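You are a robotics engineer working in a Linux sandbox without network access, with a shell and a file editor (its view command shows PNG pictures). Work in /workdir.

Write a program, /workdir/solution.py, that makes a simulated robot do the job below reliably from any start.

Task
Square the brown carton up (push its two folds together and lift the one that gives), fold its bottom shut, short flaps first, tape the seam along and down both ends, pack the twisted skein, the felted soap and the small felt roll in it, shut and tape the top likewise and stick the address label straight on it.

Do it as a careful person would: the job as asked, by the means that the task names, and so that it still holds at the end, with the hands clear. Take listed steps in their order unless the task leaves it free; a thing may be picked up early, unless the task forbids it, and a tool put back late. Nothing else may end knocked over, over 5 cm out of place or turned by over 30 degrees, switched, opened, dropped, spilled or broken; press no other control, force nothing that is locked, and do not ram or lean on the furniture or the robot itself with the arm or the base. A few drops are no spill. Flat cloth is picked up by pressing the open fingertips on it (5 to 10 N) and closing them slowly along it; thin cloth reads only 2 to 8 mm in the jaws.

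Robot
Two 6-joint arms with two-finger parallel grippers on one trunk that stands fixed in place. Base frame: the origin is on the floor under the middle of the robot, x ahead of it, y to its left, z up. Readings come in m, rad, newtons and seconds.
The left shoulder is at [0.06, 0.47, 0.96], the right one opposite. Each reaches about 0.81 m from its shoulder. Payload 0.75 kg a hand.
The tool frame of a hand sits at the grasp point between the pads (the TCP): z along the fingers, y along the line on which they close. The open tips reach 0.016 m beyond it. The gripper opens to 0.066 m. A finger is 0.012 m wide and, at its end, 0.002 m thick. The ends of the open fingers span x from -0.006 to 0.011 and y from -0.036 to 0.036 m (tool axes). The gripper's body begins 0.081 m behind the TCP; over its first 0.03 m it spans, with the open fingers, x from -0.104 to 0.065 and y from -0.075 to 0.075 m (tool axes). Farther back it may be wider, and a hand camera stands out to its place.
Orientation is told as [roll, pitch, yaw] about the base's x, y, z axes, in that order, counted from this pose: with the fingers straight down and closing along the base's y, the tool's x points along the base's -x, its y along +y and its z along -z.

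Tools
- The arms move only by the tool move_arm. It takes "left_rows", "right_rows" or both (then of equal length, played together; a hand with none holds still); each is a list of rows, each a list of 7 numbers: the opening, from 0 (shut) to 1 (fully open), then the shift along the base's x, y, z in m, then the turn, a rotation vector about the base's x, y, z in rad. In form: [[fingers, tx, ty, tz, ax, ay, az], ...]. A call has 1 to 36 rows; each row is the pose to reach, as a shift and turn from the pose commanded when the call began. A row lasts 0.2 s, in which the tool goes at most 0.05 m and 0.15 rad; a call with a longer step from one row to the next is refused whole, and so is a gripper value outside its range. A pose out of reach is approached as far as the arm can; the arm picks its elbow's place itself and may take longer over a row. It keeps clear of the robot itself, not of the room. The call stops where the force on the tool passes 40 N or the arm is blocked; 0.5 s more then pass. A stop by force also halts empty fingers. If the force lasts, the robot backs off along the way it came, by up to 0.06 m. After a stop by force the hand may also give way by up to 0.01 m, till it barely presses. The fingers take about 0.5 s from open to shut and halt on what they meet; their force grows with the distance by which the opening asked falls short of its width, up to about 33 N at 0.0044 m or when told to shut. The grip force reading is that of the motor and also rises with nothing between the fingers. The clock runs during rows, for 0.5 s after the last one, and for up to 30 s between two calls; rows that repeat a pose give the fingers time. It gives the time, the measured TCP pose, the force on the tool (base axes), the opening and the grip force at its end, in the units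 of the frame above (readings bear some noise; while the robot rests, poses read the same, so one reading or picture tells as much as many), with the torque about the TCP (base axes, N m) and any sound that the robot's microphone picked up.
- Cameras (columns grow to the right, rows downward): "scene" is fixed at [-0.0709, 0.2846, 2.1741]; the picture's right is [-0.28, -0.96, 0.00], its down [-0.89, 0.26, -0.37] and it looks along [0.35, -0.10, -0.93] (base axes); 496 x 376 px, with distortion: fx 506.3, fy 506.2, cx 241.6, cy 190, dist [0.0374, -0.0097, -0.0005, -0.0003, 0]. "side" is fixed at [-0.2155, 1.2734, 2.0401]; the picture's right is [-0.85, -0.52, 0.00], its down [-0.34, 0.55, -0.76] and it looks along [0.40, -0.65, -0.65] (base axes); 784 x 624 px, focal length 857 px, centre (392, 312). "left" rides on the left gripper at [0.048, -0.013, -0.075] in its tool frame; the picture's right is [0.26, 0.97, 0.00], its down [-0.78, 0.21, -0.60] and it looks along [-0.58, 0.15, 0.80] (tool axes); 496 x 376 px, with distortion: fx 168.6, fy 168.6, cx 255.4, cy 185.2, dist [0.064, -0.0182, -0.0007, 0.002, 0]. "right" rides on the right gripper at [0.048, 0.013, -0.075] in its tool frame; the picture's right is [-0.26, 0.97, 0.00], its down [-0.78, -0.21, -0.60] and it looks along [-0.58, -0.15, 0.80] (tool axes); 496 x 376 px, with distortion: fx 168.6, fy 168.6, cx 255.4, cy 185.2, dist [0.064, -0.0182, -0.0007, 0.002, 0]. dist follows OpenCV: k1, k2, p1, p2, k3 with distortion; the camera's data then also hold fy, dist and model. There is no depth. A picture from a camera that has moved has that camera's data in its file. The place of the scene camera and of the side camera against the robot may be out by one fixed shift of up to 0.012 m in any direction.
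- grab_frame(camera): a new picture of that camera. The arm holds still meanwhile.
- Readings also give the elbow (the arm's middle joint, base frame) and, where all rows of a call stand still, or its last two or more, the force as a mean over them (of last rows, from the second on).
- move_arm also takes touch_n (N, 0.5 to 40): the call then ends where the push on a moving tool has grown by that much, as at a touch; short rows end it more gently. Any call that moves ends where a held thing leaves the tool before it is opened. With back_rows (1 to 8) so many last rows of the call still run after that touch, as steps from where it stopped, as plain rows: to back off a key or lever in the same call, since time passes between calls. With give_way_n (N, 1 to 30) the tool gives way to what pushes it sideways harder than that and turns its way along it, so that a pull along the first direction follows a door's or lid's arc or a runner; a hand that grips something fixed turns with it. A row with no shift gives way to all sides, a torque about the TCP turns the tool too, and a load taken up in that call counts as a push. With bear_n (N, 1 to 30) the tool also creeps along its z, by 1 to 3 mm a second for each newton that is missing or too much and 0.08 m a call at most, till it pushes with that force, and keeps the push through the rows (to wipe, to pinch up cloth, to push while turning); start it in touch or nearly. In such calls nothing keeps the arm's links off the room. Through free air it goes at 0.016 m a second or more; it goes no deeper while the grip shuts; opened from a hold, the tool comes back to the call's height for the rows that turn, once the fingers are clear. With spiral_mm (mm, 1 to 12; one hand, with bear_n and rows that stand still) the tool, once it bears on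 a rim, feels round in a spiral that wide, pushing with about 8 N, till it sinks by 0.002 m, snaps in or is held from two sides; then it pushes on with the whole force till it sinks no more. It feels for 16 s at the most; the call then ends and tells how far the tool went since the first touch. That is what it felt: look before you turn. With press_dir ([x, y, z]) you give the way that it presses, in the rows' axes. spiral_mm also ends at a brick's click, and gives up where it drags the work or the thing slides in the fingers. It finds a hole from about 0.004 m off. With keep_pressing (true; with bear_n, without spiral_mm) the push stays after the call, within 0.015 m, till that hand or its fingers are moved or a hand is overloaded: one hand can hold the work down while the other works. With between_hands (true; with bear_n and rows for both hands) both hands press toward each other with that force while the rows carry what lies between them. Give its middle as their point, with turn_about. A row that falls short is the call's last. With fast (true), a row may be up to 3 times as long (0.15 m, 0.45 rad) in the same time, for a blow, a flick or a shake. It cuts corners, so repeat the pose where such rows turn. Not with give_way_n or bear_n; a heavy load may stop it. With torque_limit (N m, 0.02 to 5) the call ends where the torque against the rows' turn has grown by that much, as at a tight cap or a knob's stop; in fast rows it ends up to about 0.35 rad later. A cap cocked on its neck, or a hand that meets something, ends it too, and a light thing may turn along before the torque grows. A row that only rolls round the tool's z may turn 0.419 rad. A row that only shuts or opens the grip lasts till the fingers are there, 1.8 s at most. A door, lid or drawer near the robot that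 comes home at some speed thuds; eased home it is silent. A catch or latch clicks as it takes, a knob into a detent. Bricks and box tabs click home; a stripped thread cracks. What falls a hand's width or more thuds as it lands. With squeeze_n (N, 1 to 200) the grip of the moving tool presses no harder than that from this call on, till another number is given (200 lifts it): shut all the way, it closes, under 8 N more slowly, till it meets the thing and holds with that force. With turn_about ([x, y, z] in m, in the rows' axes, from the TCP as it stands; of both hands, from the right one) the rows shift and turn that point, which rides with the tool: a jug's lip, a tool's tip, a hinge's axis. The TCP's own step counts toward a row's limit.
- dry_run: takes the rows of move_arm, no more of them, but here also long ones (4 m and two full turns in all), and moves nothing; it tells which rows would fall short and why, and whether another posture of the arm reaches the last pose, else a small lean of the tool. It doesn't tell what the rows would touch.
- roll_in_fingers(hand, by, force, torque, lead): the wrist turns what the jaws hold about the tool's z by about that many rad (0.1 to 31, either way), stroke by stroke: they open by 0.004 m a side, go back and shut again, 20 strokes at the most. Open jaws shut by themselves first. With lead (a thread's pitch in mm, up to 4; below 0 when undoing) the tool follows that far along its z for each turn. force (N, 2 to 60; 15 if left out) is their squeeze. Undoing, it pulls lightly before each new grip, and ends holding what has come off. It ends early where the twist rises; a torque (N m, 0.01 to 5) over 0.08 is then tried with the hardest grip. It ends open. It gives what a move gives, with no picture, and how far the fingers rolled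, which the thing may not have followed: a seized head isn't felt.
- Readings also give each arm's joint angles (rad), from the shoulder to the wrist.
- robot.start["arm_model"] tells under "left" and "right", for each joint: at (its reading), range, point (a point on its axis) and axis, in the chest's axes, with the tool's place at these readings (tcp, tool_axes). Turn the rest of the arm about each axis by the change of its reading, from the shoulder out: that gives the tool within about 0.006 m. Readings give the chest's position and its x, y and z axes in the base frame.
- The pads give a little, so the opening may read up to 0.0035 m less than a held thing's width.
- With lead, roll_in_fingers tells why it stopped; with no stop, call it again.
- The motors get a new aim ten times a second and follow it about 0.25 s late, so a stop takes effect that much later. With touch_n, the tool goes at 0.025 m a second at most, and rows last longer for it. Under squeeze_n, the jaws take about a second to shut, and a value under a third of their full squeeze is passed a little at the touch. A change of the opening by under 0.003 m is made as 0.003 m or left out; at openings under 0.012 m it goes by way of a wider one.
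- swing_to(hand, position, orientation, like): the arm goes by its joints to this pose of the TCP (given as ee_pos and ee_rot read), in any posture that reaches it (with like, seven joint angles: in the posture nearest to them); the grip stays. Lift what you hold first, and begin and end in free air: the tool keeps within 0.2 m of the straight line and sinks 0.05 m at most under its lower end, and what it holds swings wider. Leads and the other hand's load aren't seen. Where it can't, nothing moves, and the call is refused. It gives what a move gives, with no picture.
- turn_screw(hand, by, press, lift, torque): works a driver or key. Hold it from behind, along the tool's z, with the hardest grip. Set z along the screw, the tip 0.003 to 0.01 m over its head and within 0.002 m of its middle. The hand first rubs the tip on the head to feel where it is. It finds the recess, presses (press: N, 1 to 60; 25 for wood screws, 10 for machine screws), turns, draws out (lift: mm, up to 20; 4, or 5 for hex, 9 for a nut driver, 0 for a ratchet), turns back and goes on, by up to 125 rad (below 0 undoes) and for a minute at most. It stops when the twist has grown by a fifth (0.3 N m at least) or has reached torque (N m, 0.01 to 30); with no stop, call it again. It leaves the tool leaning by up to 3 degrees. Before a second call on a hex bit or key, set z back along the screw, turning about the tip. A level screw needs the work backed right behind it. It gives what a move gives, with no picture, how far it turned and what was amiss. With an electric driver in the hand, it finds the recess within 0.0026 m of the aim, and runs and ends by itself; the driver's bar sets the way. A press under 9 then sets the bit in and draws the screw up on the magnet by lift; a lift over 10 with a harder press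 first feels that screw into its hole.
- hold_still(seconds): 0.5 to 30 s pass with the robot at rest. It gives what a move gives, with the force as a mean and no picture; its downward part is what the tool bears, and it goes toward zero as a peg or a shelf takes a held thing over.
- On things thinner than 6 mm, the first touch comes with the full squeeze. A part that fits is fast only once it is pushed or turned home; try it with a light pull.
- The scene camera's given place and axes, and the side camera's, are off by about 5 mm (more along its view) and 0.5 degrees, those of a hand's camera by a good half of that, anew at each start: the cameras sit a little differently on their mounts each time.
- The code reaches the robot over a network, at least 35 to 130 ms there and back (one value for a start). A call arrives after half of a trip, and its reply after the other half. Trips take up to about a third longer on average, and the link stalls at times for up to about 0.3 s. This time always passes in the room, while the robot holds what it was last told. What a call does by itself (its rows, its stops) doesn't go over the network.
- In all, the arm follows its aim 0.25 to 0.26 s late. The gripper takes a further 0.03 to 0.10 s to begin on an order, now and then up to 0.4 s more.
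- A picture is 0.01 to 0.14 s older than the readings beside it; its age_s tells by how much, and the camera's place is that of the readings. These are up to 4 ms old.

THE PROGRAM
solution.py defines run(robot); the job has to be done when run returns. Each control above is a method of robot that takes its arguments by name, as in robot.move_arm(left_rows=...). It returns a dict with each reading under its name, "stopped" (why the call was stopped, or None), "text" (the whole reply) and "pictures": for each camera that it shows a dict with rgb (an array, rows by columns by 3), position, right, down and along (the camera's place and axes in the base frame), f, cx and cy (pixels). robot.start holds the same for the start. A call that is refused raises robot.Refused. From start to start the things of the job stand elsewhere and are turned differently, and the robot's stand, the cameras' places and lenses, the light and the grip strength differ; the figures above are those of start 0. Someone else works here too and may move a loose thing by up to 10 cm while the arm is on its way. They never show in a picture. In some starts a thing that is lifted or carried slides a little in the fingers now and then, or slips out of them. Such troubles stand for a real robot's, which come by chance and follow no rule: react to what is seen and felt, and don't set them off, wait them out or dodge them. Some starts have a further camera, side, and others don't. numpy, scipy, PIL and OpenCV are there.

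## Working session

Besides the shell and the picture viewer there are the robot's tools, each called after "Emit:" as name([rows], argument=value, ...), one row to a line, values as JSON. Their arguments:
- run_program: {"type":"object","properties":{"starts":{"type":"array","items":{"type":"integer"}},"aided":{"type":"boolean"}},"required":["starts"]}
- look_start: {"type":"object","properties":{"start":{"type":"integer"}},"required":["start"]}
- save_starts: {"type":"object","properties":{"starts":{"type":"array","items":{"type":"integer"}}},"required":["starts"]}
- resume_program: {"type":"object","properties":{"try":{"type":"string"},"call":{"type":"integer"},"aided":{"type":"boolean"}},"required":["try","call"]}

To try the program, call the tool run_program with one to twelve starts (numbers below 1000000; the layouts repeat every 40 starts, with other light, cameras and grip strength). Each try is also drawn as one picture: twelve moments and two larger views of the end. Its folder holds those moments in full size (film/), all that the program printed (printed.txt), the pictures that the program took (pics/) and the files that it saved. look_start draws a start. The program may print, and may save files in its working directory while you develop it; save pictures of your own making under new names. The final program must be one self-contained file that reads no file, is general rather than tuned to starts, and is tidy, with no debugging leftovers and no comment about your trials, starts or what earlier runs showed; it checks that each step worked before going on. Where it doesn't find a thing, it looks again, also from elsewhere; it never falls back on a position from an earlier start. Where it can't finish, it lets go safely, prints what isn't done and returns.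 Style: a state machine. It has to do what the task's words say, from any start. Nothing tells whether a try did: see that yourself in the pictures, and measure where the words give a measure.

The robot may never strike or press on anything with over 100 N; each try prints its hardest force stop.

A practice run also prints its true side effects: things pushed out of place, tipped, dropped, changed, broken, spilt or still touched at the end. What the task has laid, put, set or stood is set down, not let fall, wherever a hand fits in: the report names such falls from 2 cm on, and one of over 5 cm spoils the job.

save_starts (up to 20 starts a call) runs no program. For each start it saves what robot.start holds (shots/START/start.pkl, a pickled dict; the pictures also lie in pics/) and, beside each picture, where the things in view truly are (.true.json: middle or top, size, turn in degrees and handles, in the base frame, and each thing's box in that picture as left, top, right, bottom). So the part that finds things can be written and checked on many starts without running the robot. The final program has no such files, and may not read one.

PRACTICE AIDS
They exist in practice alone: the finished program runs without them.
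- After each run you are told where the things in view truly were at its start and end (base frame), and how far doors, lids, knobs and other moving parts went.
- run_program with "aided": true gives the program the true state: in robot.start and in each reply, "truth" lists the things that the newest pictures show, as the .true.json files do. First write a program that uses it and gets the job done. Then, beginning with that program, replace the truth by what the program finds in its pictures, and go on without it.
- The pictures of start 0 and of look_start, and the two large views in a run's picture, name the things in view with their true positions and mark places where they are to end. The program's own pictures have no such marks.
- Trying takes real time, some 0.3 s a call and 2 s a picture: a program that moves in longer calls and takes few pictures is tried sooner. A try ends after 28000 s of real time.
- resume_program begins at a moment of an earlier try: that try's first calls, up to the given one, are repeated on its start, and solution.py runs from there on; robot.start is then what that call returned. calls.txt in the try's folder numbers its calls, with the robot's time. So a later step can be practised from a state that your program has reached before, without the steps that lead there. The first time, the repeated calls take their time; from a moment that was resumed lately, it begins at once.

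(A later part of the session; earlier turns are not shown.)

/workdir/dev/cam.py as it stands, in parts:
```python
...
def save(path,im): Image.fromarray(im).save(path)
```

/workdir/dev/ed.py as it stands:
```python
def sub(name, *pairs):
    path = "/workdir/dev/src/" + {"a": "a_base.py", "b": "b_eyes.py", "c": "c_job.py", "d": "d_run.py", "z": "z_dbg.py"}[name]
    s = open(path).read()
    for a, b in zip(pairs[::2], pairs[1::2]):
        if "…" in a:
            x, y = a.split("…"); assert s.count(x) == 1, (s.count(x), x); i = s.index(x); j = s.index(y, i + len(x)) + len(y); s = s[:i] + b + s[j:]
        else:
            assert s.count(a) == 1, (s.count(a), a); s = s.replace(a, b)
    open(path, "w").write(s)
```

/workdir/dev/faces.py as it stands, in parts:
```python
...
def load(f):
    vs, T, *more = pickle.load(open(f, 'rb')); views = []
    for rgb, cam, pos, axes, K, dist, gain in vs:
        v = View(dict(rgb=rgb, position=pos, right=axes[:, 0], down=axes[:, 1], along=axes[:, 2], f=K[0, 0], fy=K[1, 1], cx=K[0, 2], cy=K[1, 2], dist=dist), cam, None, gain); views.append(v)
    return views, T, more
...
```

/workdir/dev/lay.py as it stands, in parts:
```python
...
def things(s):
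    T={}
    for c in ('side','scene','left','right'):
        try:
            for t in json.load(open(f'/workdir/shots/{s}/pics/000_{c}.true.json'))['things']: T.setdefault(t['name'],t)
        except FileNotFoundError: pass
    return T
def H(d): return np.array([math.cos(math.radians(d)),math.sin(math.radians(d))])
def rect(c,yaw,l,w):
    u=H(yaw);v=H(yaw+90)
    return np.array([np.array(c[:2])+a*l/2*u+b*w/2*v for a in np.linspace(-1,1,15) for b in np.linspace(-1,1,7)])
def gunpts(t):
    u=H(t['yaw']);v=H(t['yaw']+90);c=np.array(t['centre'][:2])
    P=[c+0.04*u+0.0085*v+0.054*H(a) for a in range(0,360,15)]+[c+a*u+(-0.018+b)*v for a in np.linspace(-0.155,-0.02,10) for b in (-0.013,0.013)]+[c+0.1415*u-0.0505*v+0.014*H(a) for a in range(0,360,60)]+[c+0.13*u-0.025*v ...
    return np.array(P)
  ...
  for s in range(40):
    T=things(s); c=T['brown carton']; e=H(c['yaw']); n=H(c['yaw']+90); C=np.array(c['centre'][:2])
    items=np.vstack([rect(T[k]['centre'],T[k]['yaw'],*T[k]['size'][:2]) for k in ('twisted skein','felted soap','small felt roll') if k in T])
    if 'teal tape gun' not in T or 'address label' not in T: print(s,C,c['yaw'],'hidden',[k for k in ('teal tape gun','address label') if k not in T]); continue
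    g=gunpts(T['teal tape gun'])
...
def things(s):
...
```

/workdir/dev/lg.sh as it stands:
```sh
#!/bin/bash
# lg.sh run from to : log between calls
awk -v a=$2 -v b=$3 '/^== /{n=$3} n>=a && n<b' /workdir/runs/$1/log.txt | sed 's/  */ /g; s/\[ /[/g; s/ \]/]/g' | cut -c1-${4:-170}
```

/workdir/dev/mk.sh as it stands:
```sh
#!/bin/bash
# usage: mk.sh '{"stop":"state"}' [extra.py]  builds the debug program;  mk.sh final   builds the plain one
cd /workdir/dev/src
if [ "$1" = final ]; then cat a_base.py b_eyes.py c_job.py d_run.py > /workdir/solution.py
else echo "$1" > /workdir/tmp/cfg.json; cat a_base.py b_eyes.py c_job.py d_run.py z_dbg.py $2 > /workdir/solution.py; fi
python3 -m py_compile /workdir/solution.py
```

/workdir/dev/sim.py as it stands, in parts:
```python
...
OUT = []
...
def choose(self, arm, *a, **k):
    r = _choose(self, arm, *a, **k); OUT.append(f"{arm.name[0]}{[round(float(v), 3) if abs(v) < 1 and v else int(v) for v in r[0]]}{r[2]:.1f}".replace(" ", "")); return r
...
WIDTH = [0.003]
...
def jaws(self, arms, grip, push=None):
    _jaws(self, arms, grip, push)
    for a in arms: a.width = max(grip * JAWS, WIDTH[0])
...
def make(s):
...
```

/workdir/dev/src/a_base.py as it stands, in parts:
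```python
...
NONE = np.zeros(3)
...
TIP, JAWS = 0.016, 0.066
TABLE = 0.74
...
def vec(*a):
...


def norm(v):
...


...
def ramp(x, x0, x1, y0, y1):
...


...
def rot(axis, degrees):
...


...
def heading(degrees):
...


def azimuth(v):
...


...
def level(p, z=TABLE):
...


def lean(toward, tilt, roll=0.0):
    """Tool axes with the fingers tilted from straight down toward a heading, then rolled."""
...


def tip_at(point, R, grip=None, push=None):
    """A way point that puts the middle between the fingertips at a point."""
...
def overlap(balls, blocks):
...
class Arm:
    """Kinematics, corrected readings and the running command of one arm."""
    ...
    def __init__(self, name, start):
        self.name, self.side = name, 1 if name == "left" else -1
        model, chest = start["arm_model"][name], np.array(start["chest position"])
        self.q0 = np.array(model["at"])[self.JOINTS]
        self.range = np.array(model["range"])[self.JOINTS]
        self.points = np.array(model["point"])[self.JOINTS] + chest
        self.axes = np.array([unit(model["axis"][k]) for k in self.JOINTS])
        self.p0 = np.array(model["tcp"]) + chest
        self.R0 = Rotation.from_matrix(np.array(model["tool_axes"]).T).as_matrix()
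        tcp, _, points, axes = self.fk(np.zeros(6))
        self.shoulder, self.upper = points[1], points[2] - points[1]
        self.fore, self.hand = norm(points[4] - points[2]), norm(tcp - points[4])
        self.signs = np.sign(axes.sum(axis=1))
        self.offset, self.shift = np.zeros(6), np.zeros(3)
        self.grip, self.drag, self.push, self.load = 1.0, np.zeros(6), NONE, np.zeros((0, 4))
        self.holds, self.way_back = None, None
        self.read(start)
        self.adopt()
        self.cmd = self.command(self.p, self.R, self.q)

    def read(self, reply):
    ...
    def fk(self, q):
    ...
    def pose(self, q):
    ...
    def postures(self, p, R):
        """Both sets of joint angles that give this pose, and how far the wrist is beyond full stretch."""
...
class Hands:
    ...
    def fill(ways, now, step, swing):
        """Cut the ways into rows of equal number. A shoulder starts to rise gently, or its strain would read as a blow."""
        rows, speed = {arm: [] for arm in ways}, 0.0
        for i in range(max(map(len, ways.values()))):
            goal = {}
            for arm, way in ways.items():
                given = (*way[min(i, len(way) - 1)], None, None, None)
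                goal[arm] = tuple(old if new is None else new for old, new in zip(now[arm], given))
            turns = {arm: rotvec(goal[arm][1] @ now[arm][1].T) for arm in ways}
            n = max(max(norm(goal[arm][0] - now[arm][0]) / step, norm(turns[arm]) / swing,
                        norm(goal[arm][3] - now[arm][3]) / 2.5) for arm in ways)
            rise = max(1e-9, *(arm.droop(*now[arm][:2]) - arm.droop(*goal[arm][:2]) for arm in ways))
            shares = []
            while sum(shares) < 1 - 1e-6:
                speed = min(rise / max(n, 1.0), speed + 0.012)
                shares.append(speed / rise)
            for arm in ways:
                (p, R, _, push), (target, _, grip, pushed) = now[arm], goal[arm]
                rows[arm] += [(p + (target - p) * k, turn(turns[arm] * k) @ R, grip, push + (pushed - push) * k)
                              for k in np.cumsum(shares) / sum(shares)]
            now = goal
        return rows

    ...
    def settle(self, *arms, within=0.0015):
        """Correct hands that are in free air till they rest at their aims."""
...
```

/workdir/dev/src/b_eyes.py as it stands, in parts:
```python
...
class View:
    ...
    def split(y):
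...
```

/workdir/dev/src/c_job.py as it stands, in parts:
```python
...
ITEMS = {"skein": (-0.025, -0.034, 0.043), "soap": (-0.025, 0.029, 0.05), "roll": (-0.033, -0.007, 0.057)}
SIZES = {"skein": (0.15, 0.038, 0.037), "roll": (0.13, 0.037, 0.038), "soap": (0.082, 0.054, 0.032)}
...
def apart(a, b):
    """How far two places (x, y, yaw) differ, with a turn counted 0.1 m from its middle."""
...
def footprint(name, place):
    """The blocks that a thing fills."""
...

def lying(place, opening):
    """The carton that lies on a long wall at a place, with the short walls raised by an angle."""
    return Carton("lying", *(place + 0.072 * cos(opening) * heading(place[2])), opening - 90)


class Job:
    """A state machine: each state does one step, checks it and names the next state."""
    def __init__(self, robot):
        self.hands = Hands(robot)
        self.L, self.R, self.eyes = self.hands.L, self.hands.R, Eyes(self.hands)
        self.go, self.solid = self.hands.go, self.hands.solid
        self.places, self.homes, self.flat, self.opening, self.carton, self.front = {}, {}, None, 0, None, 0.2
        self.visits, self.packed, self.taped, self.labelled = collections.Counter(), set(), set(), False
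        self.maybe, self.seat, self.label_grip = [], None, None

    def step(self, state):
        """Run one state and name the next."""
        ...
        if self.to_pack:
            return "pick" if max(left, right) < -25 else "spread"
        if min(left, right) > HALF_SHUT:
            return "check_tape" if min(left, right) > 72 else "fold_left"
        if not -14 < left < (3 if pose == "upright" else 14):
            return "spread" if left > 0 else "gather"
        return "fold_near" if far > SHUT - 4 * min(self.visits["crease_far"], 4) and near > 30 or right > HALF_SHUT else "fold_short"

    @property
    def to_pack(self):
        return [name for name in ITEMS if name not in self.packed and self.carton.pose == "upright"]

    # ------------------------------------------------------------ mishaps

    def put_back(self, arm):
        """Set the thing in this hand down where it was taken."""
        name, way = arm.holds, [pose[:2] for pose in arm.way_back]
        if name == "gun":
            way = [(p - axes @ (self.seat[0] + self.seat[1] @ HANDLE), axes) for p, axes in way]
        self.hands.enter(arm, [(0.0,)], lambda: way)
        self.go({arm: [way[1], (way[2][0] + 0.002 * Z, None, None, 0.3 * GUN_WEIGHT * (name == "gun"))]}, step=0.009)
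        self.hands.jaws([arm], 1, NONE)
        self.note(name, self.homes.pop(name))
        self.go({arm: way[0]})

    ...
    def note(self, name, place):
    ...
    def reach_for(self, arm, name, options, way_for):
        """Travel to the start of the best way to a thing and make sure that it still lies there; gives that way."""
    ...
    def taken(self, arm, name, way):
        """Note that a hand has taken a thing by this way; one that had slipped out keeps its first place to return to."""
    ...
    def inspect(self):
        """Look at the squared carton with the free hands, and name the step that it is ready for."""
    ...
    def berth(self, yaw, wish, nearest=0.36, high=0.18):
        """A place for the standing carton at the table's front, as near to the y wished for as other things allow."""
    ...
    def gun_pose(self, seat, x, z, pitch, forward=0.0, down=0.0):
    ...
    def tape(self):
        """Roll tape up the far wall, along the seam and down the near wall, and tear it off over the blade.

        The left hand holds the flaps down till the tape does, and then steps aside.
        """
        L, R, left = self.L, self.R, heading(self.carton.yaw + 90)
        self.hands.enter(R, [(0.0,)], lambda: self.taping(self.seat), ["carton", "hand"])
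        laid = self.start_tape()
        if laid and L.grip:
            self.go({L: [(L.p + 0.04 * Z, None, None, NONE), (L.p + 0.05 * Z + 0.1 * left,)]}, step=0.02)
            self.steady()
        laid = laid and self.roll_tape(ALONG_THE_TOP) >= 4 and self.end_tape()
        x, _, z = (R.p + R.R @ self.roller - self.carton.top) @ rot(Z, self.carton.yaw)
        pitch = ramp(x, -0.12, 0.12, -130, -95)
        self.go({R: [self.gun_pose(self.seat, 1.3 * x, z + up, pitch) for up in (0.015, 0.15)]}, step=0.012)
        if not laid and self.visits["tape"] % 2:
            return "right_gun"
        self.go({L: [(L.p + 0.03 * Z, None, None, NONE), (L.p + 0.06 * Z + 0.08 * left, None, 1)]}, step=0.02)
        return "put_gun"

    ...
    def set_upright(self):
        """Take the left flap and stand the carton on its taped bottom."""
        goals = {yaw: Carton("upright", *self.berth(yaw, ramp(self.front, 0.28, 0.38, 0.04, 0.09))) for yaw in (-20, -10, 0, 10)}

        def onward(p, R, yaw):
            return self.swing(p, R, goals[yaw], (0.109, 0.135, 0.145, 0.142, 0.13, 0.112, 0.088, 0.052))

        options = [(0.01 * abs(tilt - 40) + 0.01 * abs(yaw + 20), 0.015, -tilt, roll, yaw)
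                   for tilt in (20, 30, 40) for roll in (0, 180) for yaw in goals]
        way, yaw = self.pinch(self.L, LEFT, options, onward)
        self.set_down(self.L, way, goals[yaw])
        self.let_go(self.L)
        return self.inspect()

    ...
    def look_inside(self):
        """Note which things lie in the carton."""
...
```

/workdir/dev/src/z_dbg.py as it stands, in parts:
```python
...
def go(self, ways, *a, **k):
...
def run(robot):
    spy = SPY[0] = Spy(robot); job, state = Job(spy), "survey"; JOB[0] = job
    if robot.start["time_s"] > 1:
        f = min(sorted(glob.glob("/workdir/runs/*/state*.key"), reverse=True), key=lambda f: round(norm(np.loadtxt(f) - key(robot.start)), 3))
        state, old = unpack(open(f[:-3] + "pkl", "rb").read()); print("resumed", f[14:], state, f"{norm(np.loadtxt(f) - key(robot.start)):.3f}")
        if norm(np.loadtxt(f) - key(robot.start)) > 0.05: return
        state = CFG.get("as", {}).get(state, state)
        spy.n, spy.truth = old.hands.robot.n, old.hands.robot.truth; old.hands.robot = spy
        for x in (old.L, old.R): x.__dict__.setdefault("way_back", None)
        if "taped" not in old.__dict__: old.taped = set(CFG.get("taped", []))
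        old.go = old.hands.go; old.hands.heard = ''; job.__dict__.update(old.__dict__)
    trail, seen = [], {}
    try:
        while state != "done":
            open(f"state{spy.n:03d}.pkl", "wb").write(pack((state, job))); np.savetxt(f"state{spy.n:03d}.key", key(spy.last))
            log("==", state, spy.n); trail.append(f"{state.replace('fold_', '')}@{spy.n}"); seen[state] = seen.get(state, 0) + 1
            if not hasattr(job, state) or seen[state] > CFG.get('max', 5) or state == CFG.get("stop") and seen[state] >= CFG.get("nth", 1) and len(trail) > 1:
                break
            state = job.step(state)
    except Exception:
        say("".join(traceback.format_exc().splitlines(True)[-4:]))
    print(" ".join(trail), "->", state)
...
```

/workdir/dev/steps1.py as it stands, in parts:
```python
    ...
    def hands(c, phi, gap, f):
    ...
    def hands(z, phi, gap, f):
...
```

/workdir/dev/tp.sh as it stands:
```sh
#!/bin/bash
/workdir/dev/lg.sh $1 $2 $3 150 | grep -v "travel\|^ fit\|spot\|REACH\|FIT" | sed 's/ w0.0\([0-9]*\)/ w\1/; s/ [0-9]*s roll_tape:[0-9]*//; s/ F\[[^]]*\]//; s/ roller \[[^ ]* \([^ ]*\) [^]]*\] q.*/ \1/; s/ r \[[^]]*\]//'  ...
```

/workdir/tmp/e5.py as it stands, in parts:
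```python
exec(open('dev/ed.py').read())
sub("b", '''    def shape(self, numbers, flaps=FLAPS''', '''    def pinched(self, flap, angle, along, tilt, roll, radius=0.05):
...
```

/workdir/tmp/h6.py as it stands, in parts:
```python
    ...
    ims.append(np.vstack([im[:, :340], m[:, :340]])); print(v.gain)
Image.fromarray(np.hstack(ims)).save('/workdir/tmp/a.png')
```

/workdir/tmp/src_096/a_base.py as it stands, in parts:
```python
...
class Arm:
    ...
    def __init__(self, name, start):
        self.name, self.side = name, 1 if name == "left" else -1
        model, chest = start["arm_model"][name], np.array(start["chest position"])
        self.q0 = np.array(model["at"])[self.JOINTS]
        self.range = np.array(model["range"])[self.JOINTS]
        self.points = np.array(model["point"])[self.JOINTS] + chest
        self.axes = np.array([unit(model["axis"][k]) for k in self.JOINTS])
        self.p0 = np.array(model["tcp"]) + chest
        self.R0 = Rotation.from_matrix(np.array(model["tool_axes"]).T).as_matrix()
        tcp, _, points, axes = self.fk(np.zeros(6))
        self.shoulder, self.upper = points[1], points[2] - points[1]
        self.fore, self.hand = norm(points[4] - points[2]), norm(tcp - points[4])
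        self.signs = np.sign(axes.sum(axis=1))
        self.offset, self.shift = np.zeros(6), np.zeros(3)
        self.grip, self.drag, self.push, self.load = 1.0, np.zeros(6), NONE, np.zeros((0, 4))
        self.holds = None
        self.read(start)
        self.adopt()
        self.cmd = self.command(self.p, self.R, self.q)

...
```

```bash
cd /workdir && cat > dev/tq.py <<'E'
exec(open('/workdir/dev/off.py').read())
np.set_printoptions(precision=2)
run, side = sys.argv[1], sys.argv[2]; s = int(run.split('start')[1]) % 40
arm = Arm(side, pickle.load(open(f'/workdir/shots/{s}/start.pkl', 'rb')))
for r in np.loadtxt(f'/workdir/runs/{run}/forces.txt'):
    if not int(sys.argv[3]) <= r[0] <= int(sys.argv[4]): continue
    v = r[1:14] if side == 'left' else r[14:]; q, F, T = v[:7][arm.JOINTS], v[7:10], v[10:13]
    p, R, pts, ax = arm.fk(q); tau = np.cross(ax, p - pts) @ F + ax @ T
    print(int(r[0]), q, f"bey {arm.postures(p, R)[1] * 1000:.0f}", F.round().astype(int), 'tau', tau.round(1))
E
python3 dev/tq.py 122_start13 right 0 999; grep TEXT runs/122_start13/log.txt | cut -c1-330
```

```text
159 [ 0.68  0.41  1.06  0.43  0.63 -0.66] bey -45 [-8 -7 -9] tau [ 0.1  3.9  5.  -0.3  2.6  0.1]
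161 [ 0.54  0.54  1.14  0.91  0.65 -0.95] bey -55 [-4 -1 -3] tau [ 0.8  1.3  1.6 -0.3  0.7 -0.1]
163 [ 0.58  0.54  1.17  0.94  0.65 -1.  ] bey -60 [16  6 -4] tau [-4.2  3.6 -0.9 -1.2 -2.7 -0.7]
165 [ 0.68  0.44  1.18  0.68  0.58 -0.81] bey -60 [13  4 -4] tau [-4.1  4.3  0.5 -1.2 -1.6 -0.5]
167 [ 0.96  0.3   1.4  -0.43  0.29 -0.05] bey -95 [ 4  5 -2] tau [ 0.   2.3  0.2  0.3 -0.3  0.3]
169 [ 1.02  0.29  1.41 -0.69  0.31  0.17] bey -98 [3 5 3] tau [ 0.2 -1.  -2.2 -0.5 -1.  -0.3]
171 [ 1.04  0.3   1.38 -0.56  0.34  0.14] bey -92 [-2 -6  1] tau [-0.7 -1.8  0.1 -0.6  0.5 -0.5]
172 [ 1.04  0.3   1.38 -0.56  0.34  0.14] bey -92 [-2 -6  3] tau [-0.7 -2.6 -0.6 -0.6  0.2 -0.5]
173 [ 1.04  0.3   1.38 -0.56  0.34  0.14] bey -92 [-2 -6  1] tau [-1.  -1.7 -0.  -0.5  0.4 -0.4]
174 [ 1.04  0.3   1.38 -0.55  0.34  0.14] bey -92 [-2 -5  2] tau [-0.5 -2.3 -0.4 -0.5  0.2 -0.4]
175 [ 1.04  0.3   1.38 -0.55  0.34  0.14] bey -92 [-2 -4  2] tau [-0.5 -1.8 -0.3 -0.5  0.2 -0.4]
177 [ 1.22  0.34  1.33 -0.96  0.48  0.51] bey -85 [-1 -6  2] tau [-1.2 -2.1 -0.1 -0.5  0.6 -0.4]
179 [ 1.49  0.52  1.21 -1.36  0.78  0.64] bey -65 [ 0 -9  1] tau [-1.6 -1.8  0.6 -0.3  1.4 -0.4]
181 [ 1.71  0.94  0.8  -1.55  1.09  0.49] bey -17 [  2 -13  -4] tau [-2.4  1.5  2.1  1.4  1.9  0.4]
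183 [ 1.71  0.94  0.83 -1.57  1.09  0.5 ] bey -19 [-1 12 -5] tau [ 1.9  3.8  0.8  0.8 -2.5  0.3]
185 [ 1.7   0.93  0.84 -1.57  1.09  0.5 ] bey -21 [-4 18 -7] tau [ 4.   5.5  1.1  1.  -3.5  0.4]
187 [ 1.7   0.91  0.86 -1.56  1.08  0.5 ] bey -22 [-3 10 -8] tau [ 3.   5.5  1.9  1.4 -2.3  0.5]
189 [ 1.69  0.91  0.85 -1.55  1.09  0.49] bey -21 [-4  6 -8] tau [ 3.5  5.5  2.3  1.9 -1.9  0.7]
191 [ 1.68  0.88  0.91 -1.56  1.06  0.55] bey -28 [-5 20 -6] tau [ 5.3  4.9  0.2  1.  -4.1  0.8]
193 [ 1.65  0.83  1.   -1.55  1.    0.64] bey -38 [-6 18 -7] tau [ 5.7  5.1  0.2  1.  -3.9  0.8]
194 [ 1.59  0.75  0.34 -0.95  1.15  0.06] bey 9 [ 1 -9 -8] tau [-1.6  2.2  1.9  0.5  2.1  0.3]
195 [ 1.59  0.75  0.34 -0.94  1.15  0.06] bey 9 [ 1 -8 -7] tau [-1.5  2.2  1.9  0.4  2.   0.2]
```

```bash
cd /workdir && dev/tp.sh 122_start13 181 195 | cut -c1-150; cat > tmp/e6.py <<'E'
exec(open('dev/ed.py').read())
sub("a", '''        """Cut the ways into rows of equal number. A shoulder starts to rise gently, or its strain would read as a blow."""''',
'''        """Cut the ways into rows of equal number.

        A shoulder starts to rise gently, and stays slow while its arm is stretched, or its strain would read as a blow.
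        """''',
'''            shares = []
''', '''            shares, fastest = [], ramp(max(arm.postures(*now[arm][:2])[1] for arm in ways), -0.06, -0.025, 0.09, 0.022)
''', '''speed + 0.012)''', '''speed + 0.012, fastest)''')
sub("c", '''        pitch = ramp(x, -0.12, 0.12, -130, -95)
        self.go({R: [self.gun_pose(self.seat, 1.3 * x, z + up, pitch) for up in (0.015, 0.15)]}, step=0.012)''',
'''        self.go({R: [self.gun_pose(self.seat, 1.3 * x, z + 0.015, ramp(x, -0.12, 0.12, -130, -95)),
                     self.gun_pose(self.seat, 1.25 * x, z + 0.14, -110)]}, step=0.012)''')
E
python3 tmp/e6.py
cat > tmp/l1.py <<'E'
import sys; sys.path.insert(0,'/workdir/dev')
from lay import *
import cv2
from PIL import Image
ims=[]
for s in eval(sys.argv[1]):
    T=things(s); im=np.full((260,500,3),255,np.uint8); f=T['leaflet']['centre'][0]-0.385
    P=lambda p:(int(280-p[1]*400),int(255-(p[0]-0.15)*400))
    cv2.line(im,P((f,-0.6)),P((f,0.7)),(0,0,0),1); cv2.line(im,P((f+0.35,0)),P((f+0.35,0.7)),(150,150,150),1)
    for k,col in (('twisted skein',(130,0,200)),('felted soap',(255,100,100)),('small felt roll',(0,160,0))):
        if k in T: cv2.fillConvexPoly(im,cv2.convexHull(np.array([P(p) for p in rect(T[k]['centre'],T[k]['yaw'],*T[k]['size'][:2])])),col)
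    c=T['brown carton']; cv2.polylines(im,[cv2.convexHull(np.array([P(p) for p in rect(np.array(c['centre'][:2])+0.07*H(c['yaw']),c['yaw'],0.35,0.243)]))],True,(170,120,60),2)
    if 'teal tape gun' in T:
        for p in gunpts(T['teal tape gun']): cv2.circle(im,P(p),2,(0,150,150),-1)
    for y in np.arange(-0.5,0.7,0.1): cv2.line(im,P((0.15,y)),P((0.16+0.02*(abs(y)<0.01),y)),(0,0,0),1)
    cv2.putText(im,f"{s} f{f:.2f}",(400,20),0,0.5,(0,0,0)); ims.append(im)
Image.fromarray(np.vstack([np.hstack(ims[i:i+3]) for i in range(0,len(ims),3)])).save('/workdir/tmp/a.png')
E
python3 tmp/l1.py "[15,16,37,19,33,39,10,31,38]"
```

```text
Traceback (most recent call last):
  File "/workdir/tmp/l1.py", line 7, in <module>
    T=things(s); im=np.full((260,500,3),255,np.uint8); f=T['leaflet']['centre'][0]-0.385
                                                         ~^^^^^^^^^^^
KeyError: 'leaflet'
```

View /workdir/tmp/a.png

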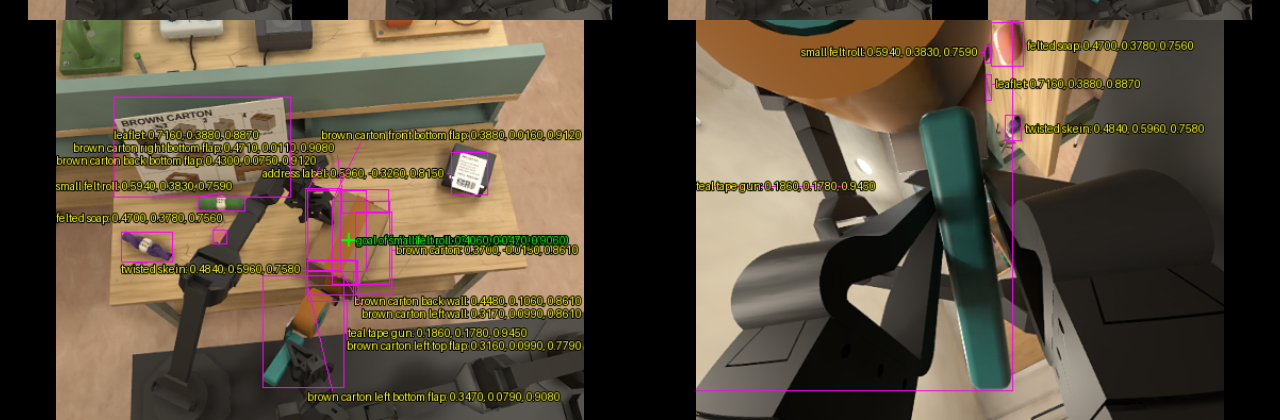

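```bash
cd /workdir && sed -i "s/f=T\['leaflet'\]\['centre'\]\[0\]-0.385/f=T['leaflet']['centre'][0]-0.385 if 'leaflet' in T else 0.15/" tmp/l1.py; python3 tmp/l1.py "[15,16,37,19,33,39,10,31,38]"; grep -A1 "roll_tape\|tape:" runs/122_start13/log.txt | tail -24 | cut -c1-110 | paste -sd' ' | sed 's/\[1/\n[1/g' | cut -c1-170 | tail -9
```

```text
[183 317s roll_tape:1744] r [0.162 0.218 1.   ] e[-1  0  0] r2 F[-1 12 -5] w0.0216 T0.48 g29   held 25/-0 roller [0.18  0.033 0.083] q0.79  
[185 319s roll_tape:1744] r [0.172 0.216 0.995] e[ 3  2 -5] r2 F[-4 18 -7] w0.0216 T0.44 g29   held 25/0 roller [0.179 0.034 0.082] q0.79  
[187 320s roll_tape:1744] r [0.172 0.213 1.   ] e[3 0 1] r3 F[-3 10 -8] w0.0216 T0.56 g29   held 25/1 roller [0.18  0.035 0.083] q0.78  
[189 321s roll_tape:1744] r [0.178 0.213 1.007] e[ 9 -1  9] r4 F[-4  6 -8] w0.0221 T0.85 g30    heard  rip --  
[191 322s roll_tape:1744] r [0.183 0.209 0.999] e[ 8 -1 11] r4 F[-5 20 -6] w0.0224 T0.84 g29    heard  rip --  
[193 323s roll_tape:1744] r [0.195 0.202 0.992] e
[11 -3 10] r4 F[-6 18 -7] w0.023 T0.81 g29  rips2  
[194 328s tape:1788] r [0.206 0.184 1.21 ] e[ 1 -4 30] r2 F[ 1 -9 -8] w0.023 T0.34 g29   REACH tape:1788 right short 0.005 to [0.194 0.178 1.184] q [ 1.58  0.69  0.58 -0.
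[195 330s tape:1791] l [0.487 0.149 0.969] e[ 2  0 -1] r0 F[-11   4  -2] w0.0658 == put_gun 195
```

View /workdir/tmp/a.png

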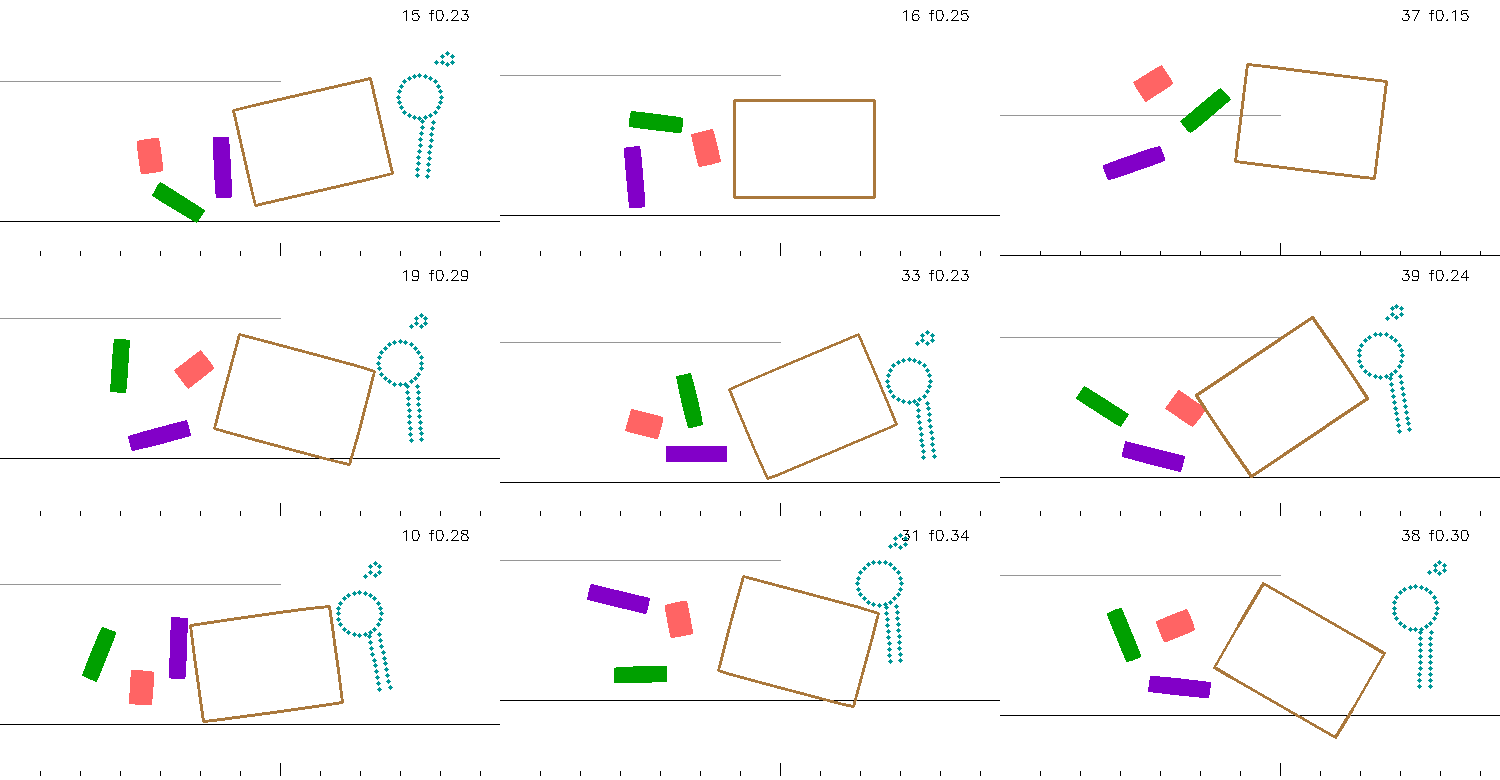

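```bash
cd /workdir && cat > tmp/e6.py <<'E'
exec(open('dev/ed.py').read())
sub("a", '''        self.holds, self.way_back = None, None
''', '''        self.holds = None
''')
sub("c", '''        self.maybe, self.seat, self.label_grip = [], None, None
''', '''        self.maybe, self.goal, self.seat, self.label_grip = [], None, None, None
''', '''        """Set the thing in this hand down where it was taken."""
        name, way = arm.holds, [pose[:2] for pose in arm.way_back]
''', '''        """Set the thing in this hand down at its home."""
        name = arm.holds
        place, way = self.homes[name]
''', '''        self.note(name, self.homes.pop(name))
''', '''        del self.homes[name]
        self.note(name, place)
''', '''        """Note that a hand has taken a thing by this way;…way

''', '''        """Note that a hand has taken a thing by this way; a tape gun that had slipped out keeps its first home."""
        arm.holds, self.solid[name] = name, []
        if name in ITEMS or name not in self.homes:
            self.homes[name] = self.places[name], [pose[:2] for pose in way]

''', '''    def crowding(self, place, fingers=True):…        def drag(along''', '''    def packing_berth(self, yaw):
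        return self.berth(yaw, ramp(self.front, 0.28, 0.38, 0.04, 0.09))

    def crowding(self, place, fingers=True):
        """How much the flat carton would run into other things at this place."""
        balls = sprawl(place, fingers)
        return overlap(balls, self.solid["gun"]) + 0.5 * overlap(balls, [b for name in ITEMS for b in self.solid[name]])

    def hindrance(self, name, place):
        """How much a thing to pack would be in the way at this place: of squaring, or of the hand beside the open carton."""
        return overlap(sprawl(self.goal), footprint(name, place)) + max(0.0, ramp(self.front, 0.28, 0.38, 0.25, 0.3) - place[1])

    def make_room(self):
        """Choose where both hands get at the flat carton's folds, and name what has to be done first."""
        def cost(place):
            fold = level(place) + 0.26 * heading(place[2])
            return (10 * self.crowding(place) + 3 * max(0.0, abs(place[0] - x - 0.01) - 0.02) + max(0.0, abs(place[1] - 0.12) - 0.04)
                    + 4 * max(0.0, norm(fold - level(self.R.shoulder)) - 0.58) + 0.004 * max(0.0, abs(place[2] + 86) - 8)
                    + 0.3 * apart(place, self.flat) + 5 * self.crowding((place + self.flat) / 2, False))

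        x = max(0.37, self.front + 0.07)
        best = min((vec(x + dx, self.flat[1] + dy, yaw) for dx in (-0.015, 0, 0.02, 0.04)
                    for dy in np.arange(-0.1, 0.061, 0.01) for yaw in range(-102, -69, 6)), key=cost)
        stays = cost(self.flat) < cost(best) + 0.07 * (1 + self.visits["slide"])
        self.goal = self.flat if stays else best
        if self.visits["clear"] < 5 and any(self.hindrance(name, self.places[name]) > 0.004 for name in ITEMS):
            return "clear"
        return "square" if stays else "slide"

    def clear(self):
        """Lay the thing that is most in the way aside."""
        L, name = self.L, max(ITEMS, key=lambda name: self.hindrance(name, self.places[name]))
        others = [b for other in ITEMS if other != name for b in self.solid[other]]

        def dislike(place):
            spots = [(k * SIZES[name][0], 0) for k in (-0.4, 0.4)] + [(0, -0.022), (0, 0.022)]
            room = np.array([(*(level(place, TABLE + 0.019) + rot(Z, place[2]) @ vec(x, y, 0)), 0.04) for x, y in spots])
            return 60 * (overlap(room, others) + self.hindrance(name, place - 0.025 * Y)) + apart(place, self.places[name])

        def down(*place):
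            return [(level(place, L.aim[0][2] + z), rot(Z, place[2] - azimuth(-L.aim[1][:, 0])) @ L.aim[1]) for z in (0.06, 0.025, 0)]

        if self.grasp(name):
            leftmost = max(0.39, *(self.places[other][1] for other in ITEMS))
            places = [vec(x, y, yaw) for x in np.arange(max(0.31, self.front + 0.08), self.front + 0.26, 0.02)
                      for y in np.arange(leftmost, 0.25, -0.015) for yaw in (-25, 0, 25)]
            place = self.hands.choose(L, [(dislike(place), *place) for place in places], down)[0]
            self.homes[name] = vec(*place), down(*place)
            self.go({L: (L.aim[0] + 0.06 * Z,)}, step=0.015)
            self.put_back(L)
        return "make_room"

    def slide(self):
        """Drag the flat carton to its goal under two fingertips."""
        start, goal = self.flat, self.goal

        def drag(along''',
'''def lying(place, opening):''', '''def sprawl(place, fingers=True):
    """Balls that fill the room which the flat carton, and the hands at its folds, take on the table."""
    spots = [(x, y, 0.012) for x in (-0.097, -0.04, 0.18, 0.237) for y in np.linspace(-0.113, 0.113, 7)]
    spots += [(-0.128, -0.02, 0.026), (-0.128, 0.02, 0.026), (ramp(place[1], 0.1, 0.15, -0.175, -0.128), 0, 0.022),
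              (0.272, -0.01, 0.024), (0.272, 0.01, 0.024)] * fingers
    return np.array([(*(level(place, TABLE + 0.019) + rot(Z, place[2]) @ vec(x, y, 0)), radius) for x, y, radius in spots])


def lying(place, opening):''',
'''*self.berth(yaw, ramp(self.front, 0.28, 0.38, 0.04, 0.09))) for yaw''', '''*self.packing_berth(yaw)) for yaw''',
'''    def pick(self):…        return "stow"
''', '''    def grasp(self, name):
        """Shut the left hand on a thing to pack; tells whether it holds it."""
        L, (length, width, _) = self.L, SIZES[name]

        def take(turned, tilt):
            place, grip = self.places[name], min(1.0, (width + 0.022) / JAWS)
            return [tip_at(level(place, TABLE + z), lean(place[2] + turned, tilt), grip, NONE) for z in (0.11, 0.05, 0.007)]

        way = self.reach_for(L, name, [(0.03 * abs(tilt - 4), turned, tilt) for turned in (0, 180) for tilt in (-8, 4, 14)], take)
        self.go({L: way[1]}, free=True)
        self.hands.settle(L, within=0.002)
        self.go({L: way[2]}, step=0.01)
        self.hands.jaws([L], 0)
        if not width - 0.014 < L.width < width + 0.005:
            self.hands.jaws([L], 1)
            self.go({L: way[0]})
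            return False
        self.taken(L, name, way)
        L.load = np.array([(k * (length / 2 - 0.015), 0, 0.004, 0.028) for k in (-1, 0, 1)])
        return True

    def pick(self):
        """Take up the next thing that is not in the carton."""
        self.look_inside()
        if not self.to_pack:
            return self.inspect()
        if not self.grasp(self.to_pack[0]):
            return "pick"
        self.go({self.L: (self.L.aim[0] + 0.173 * Z,)}, step=0.015)
        return "stow"
''')
sub("z", '''        for x in (old.L, old.R): x.__dict__.setdefault("way_back", None)
''', '''        for k, v in old.homes.items():
            if not isinstance(v, tuple): old.homes[k] = v, [w[:2] for w in (old.R if k == "gun" else old.L).way_back]
''')
E
python3 tmp/e6.py
cat > tmp/p4.py <<'E'
exec(open('/workdir/dev/sim.py').read())
Job.lies_still = lambda self: True
for s in range(40):
    job = make(s); T = lay.things(s)
    if len(job.places) < 4 or any(n not in job.places for n in ITEMS): print(s, 'hidden'); continue
    c = T['brown carton']; job.flat = vec(*c['centre'][:2], c['yaw']); state = "make_room"; trail = []; t0 = time.time()
    while state != "square":
        if state == "clear":
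            name = max(ITEMS, key=lambda n: job.hindrance(n, job.places[n])); WIDTH[0] = SIZES[name][1]; old = job.places[name]
        was = state; state = job.step(state); state = "make_room" if state == "inspect_lying" else state
        if was == "clear": trail.append(f"{name} {old.round(2)}->{job.places[name].round(2)} {OUT[-2][-3:]}")
        if was == "slide": trail.append(f"slide")
    if any(t != 'slide' for t in trail): print(s, job.flat.round(2), *trail, [o for o in OUT if o[0] in '!f'], f"{time.time() - t0:.0f}s")
E
python3 tmp/p4.py
```

```text
15 [  0.39   0.05 -78.  ] skein [   0.37    0.14 -177.  ]->[0.31 0.39 0.  ] 0.4 slide [] 1s
16 [  0.37   0.07 -78.  ] soap [   0.42    0.18 -167.  ]->[ 0.39  0.28 25.  ] 0.1 slide [] 1s
19 [  0.39   0.07 -96.  ] soap [  0.51   0.21 -52.  ]->[  0.51   0.29 -25.  ] 0.1 slide [] 1s
24 [  0.38   0.16 -98.  ] soap [  0.4    0.34 -97.  ]->[ 0.37  0.37 25.  ] 0.2 [] 1s
31 [  0.43   0.08 -90.  ] soap [ 0.54  0.25 11.  ]->[  0.5    0.31 -25.  ] 0.2 slide [] 1s
33 [  0.39   0.04 -78.  ] skein [  0.3    0.21 -90.  ]->[  0.47   0.39 -25.  ] 0.4 roll [   0.44    0.23 -167.  ]->[ 0.47  0.28 25.  ] 0.3 slide [] 2s
37 [  0.39   0.05 -90.  ] roll [  0.51   0.19 -50.  ]->[ 0.5   0.39 25.  ] 0.4 slide [] 1s
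38 [  0.39   0.07 -96.  ] skein [  0.37   0.25 -96.  ]->[ 0.38  0.28 25.  ] 0.2 slide [] 1s
39 [  0.39   0.08 -78.  ] soap [   0.42    0.24 -125.  ]->[ 0.43  0.28 25.  ] 0.1 slide [] 1s
```

```bash
cd /workdir && cat > tmp/e6.py <<'E'
exec(open('dev/ed.py').read())
sub("c", '''    def packing_berth(self, yaw):
        return self.berth(yaw, ramp(self.front, 0.28, 0.38, 0.04, 0.09))
''', '''    @property
    def packing_y(self):
        """The farther off the table is, the nearer to the left arm the carton is packed."""
        return ramp(self.front, 0.28, 0.38, 0.04, 0.09)
''', '''ramp(self.front, 0.28, 0.38, 0.25, 0.3) - place[1]''', '''self.packing_y + 0.21 - place[1]''', '''self.packing_berth(yaw)''', '''self.berth(yaw, self.packing_y)''')
E
python3 tmp/e6.py; dev/mk.sh '{"max":7,"lines":2}'
```

```text
(no output)
```

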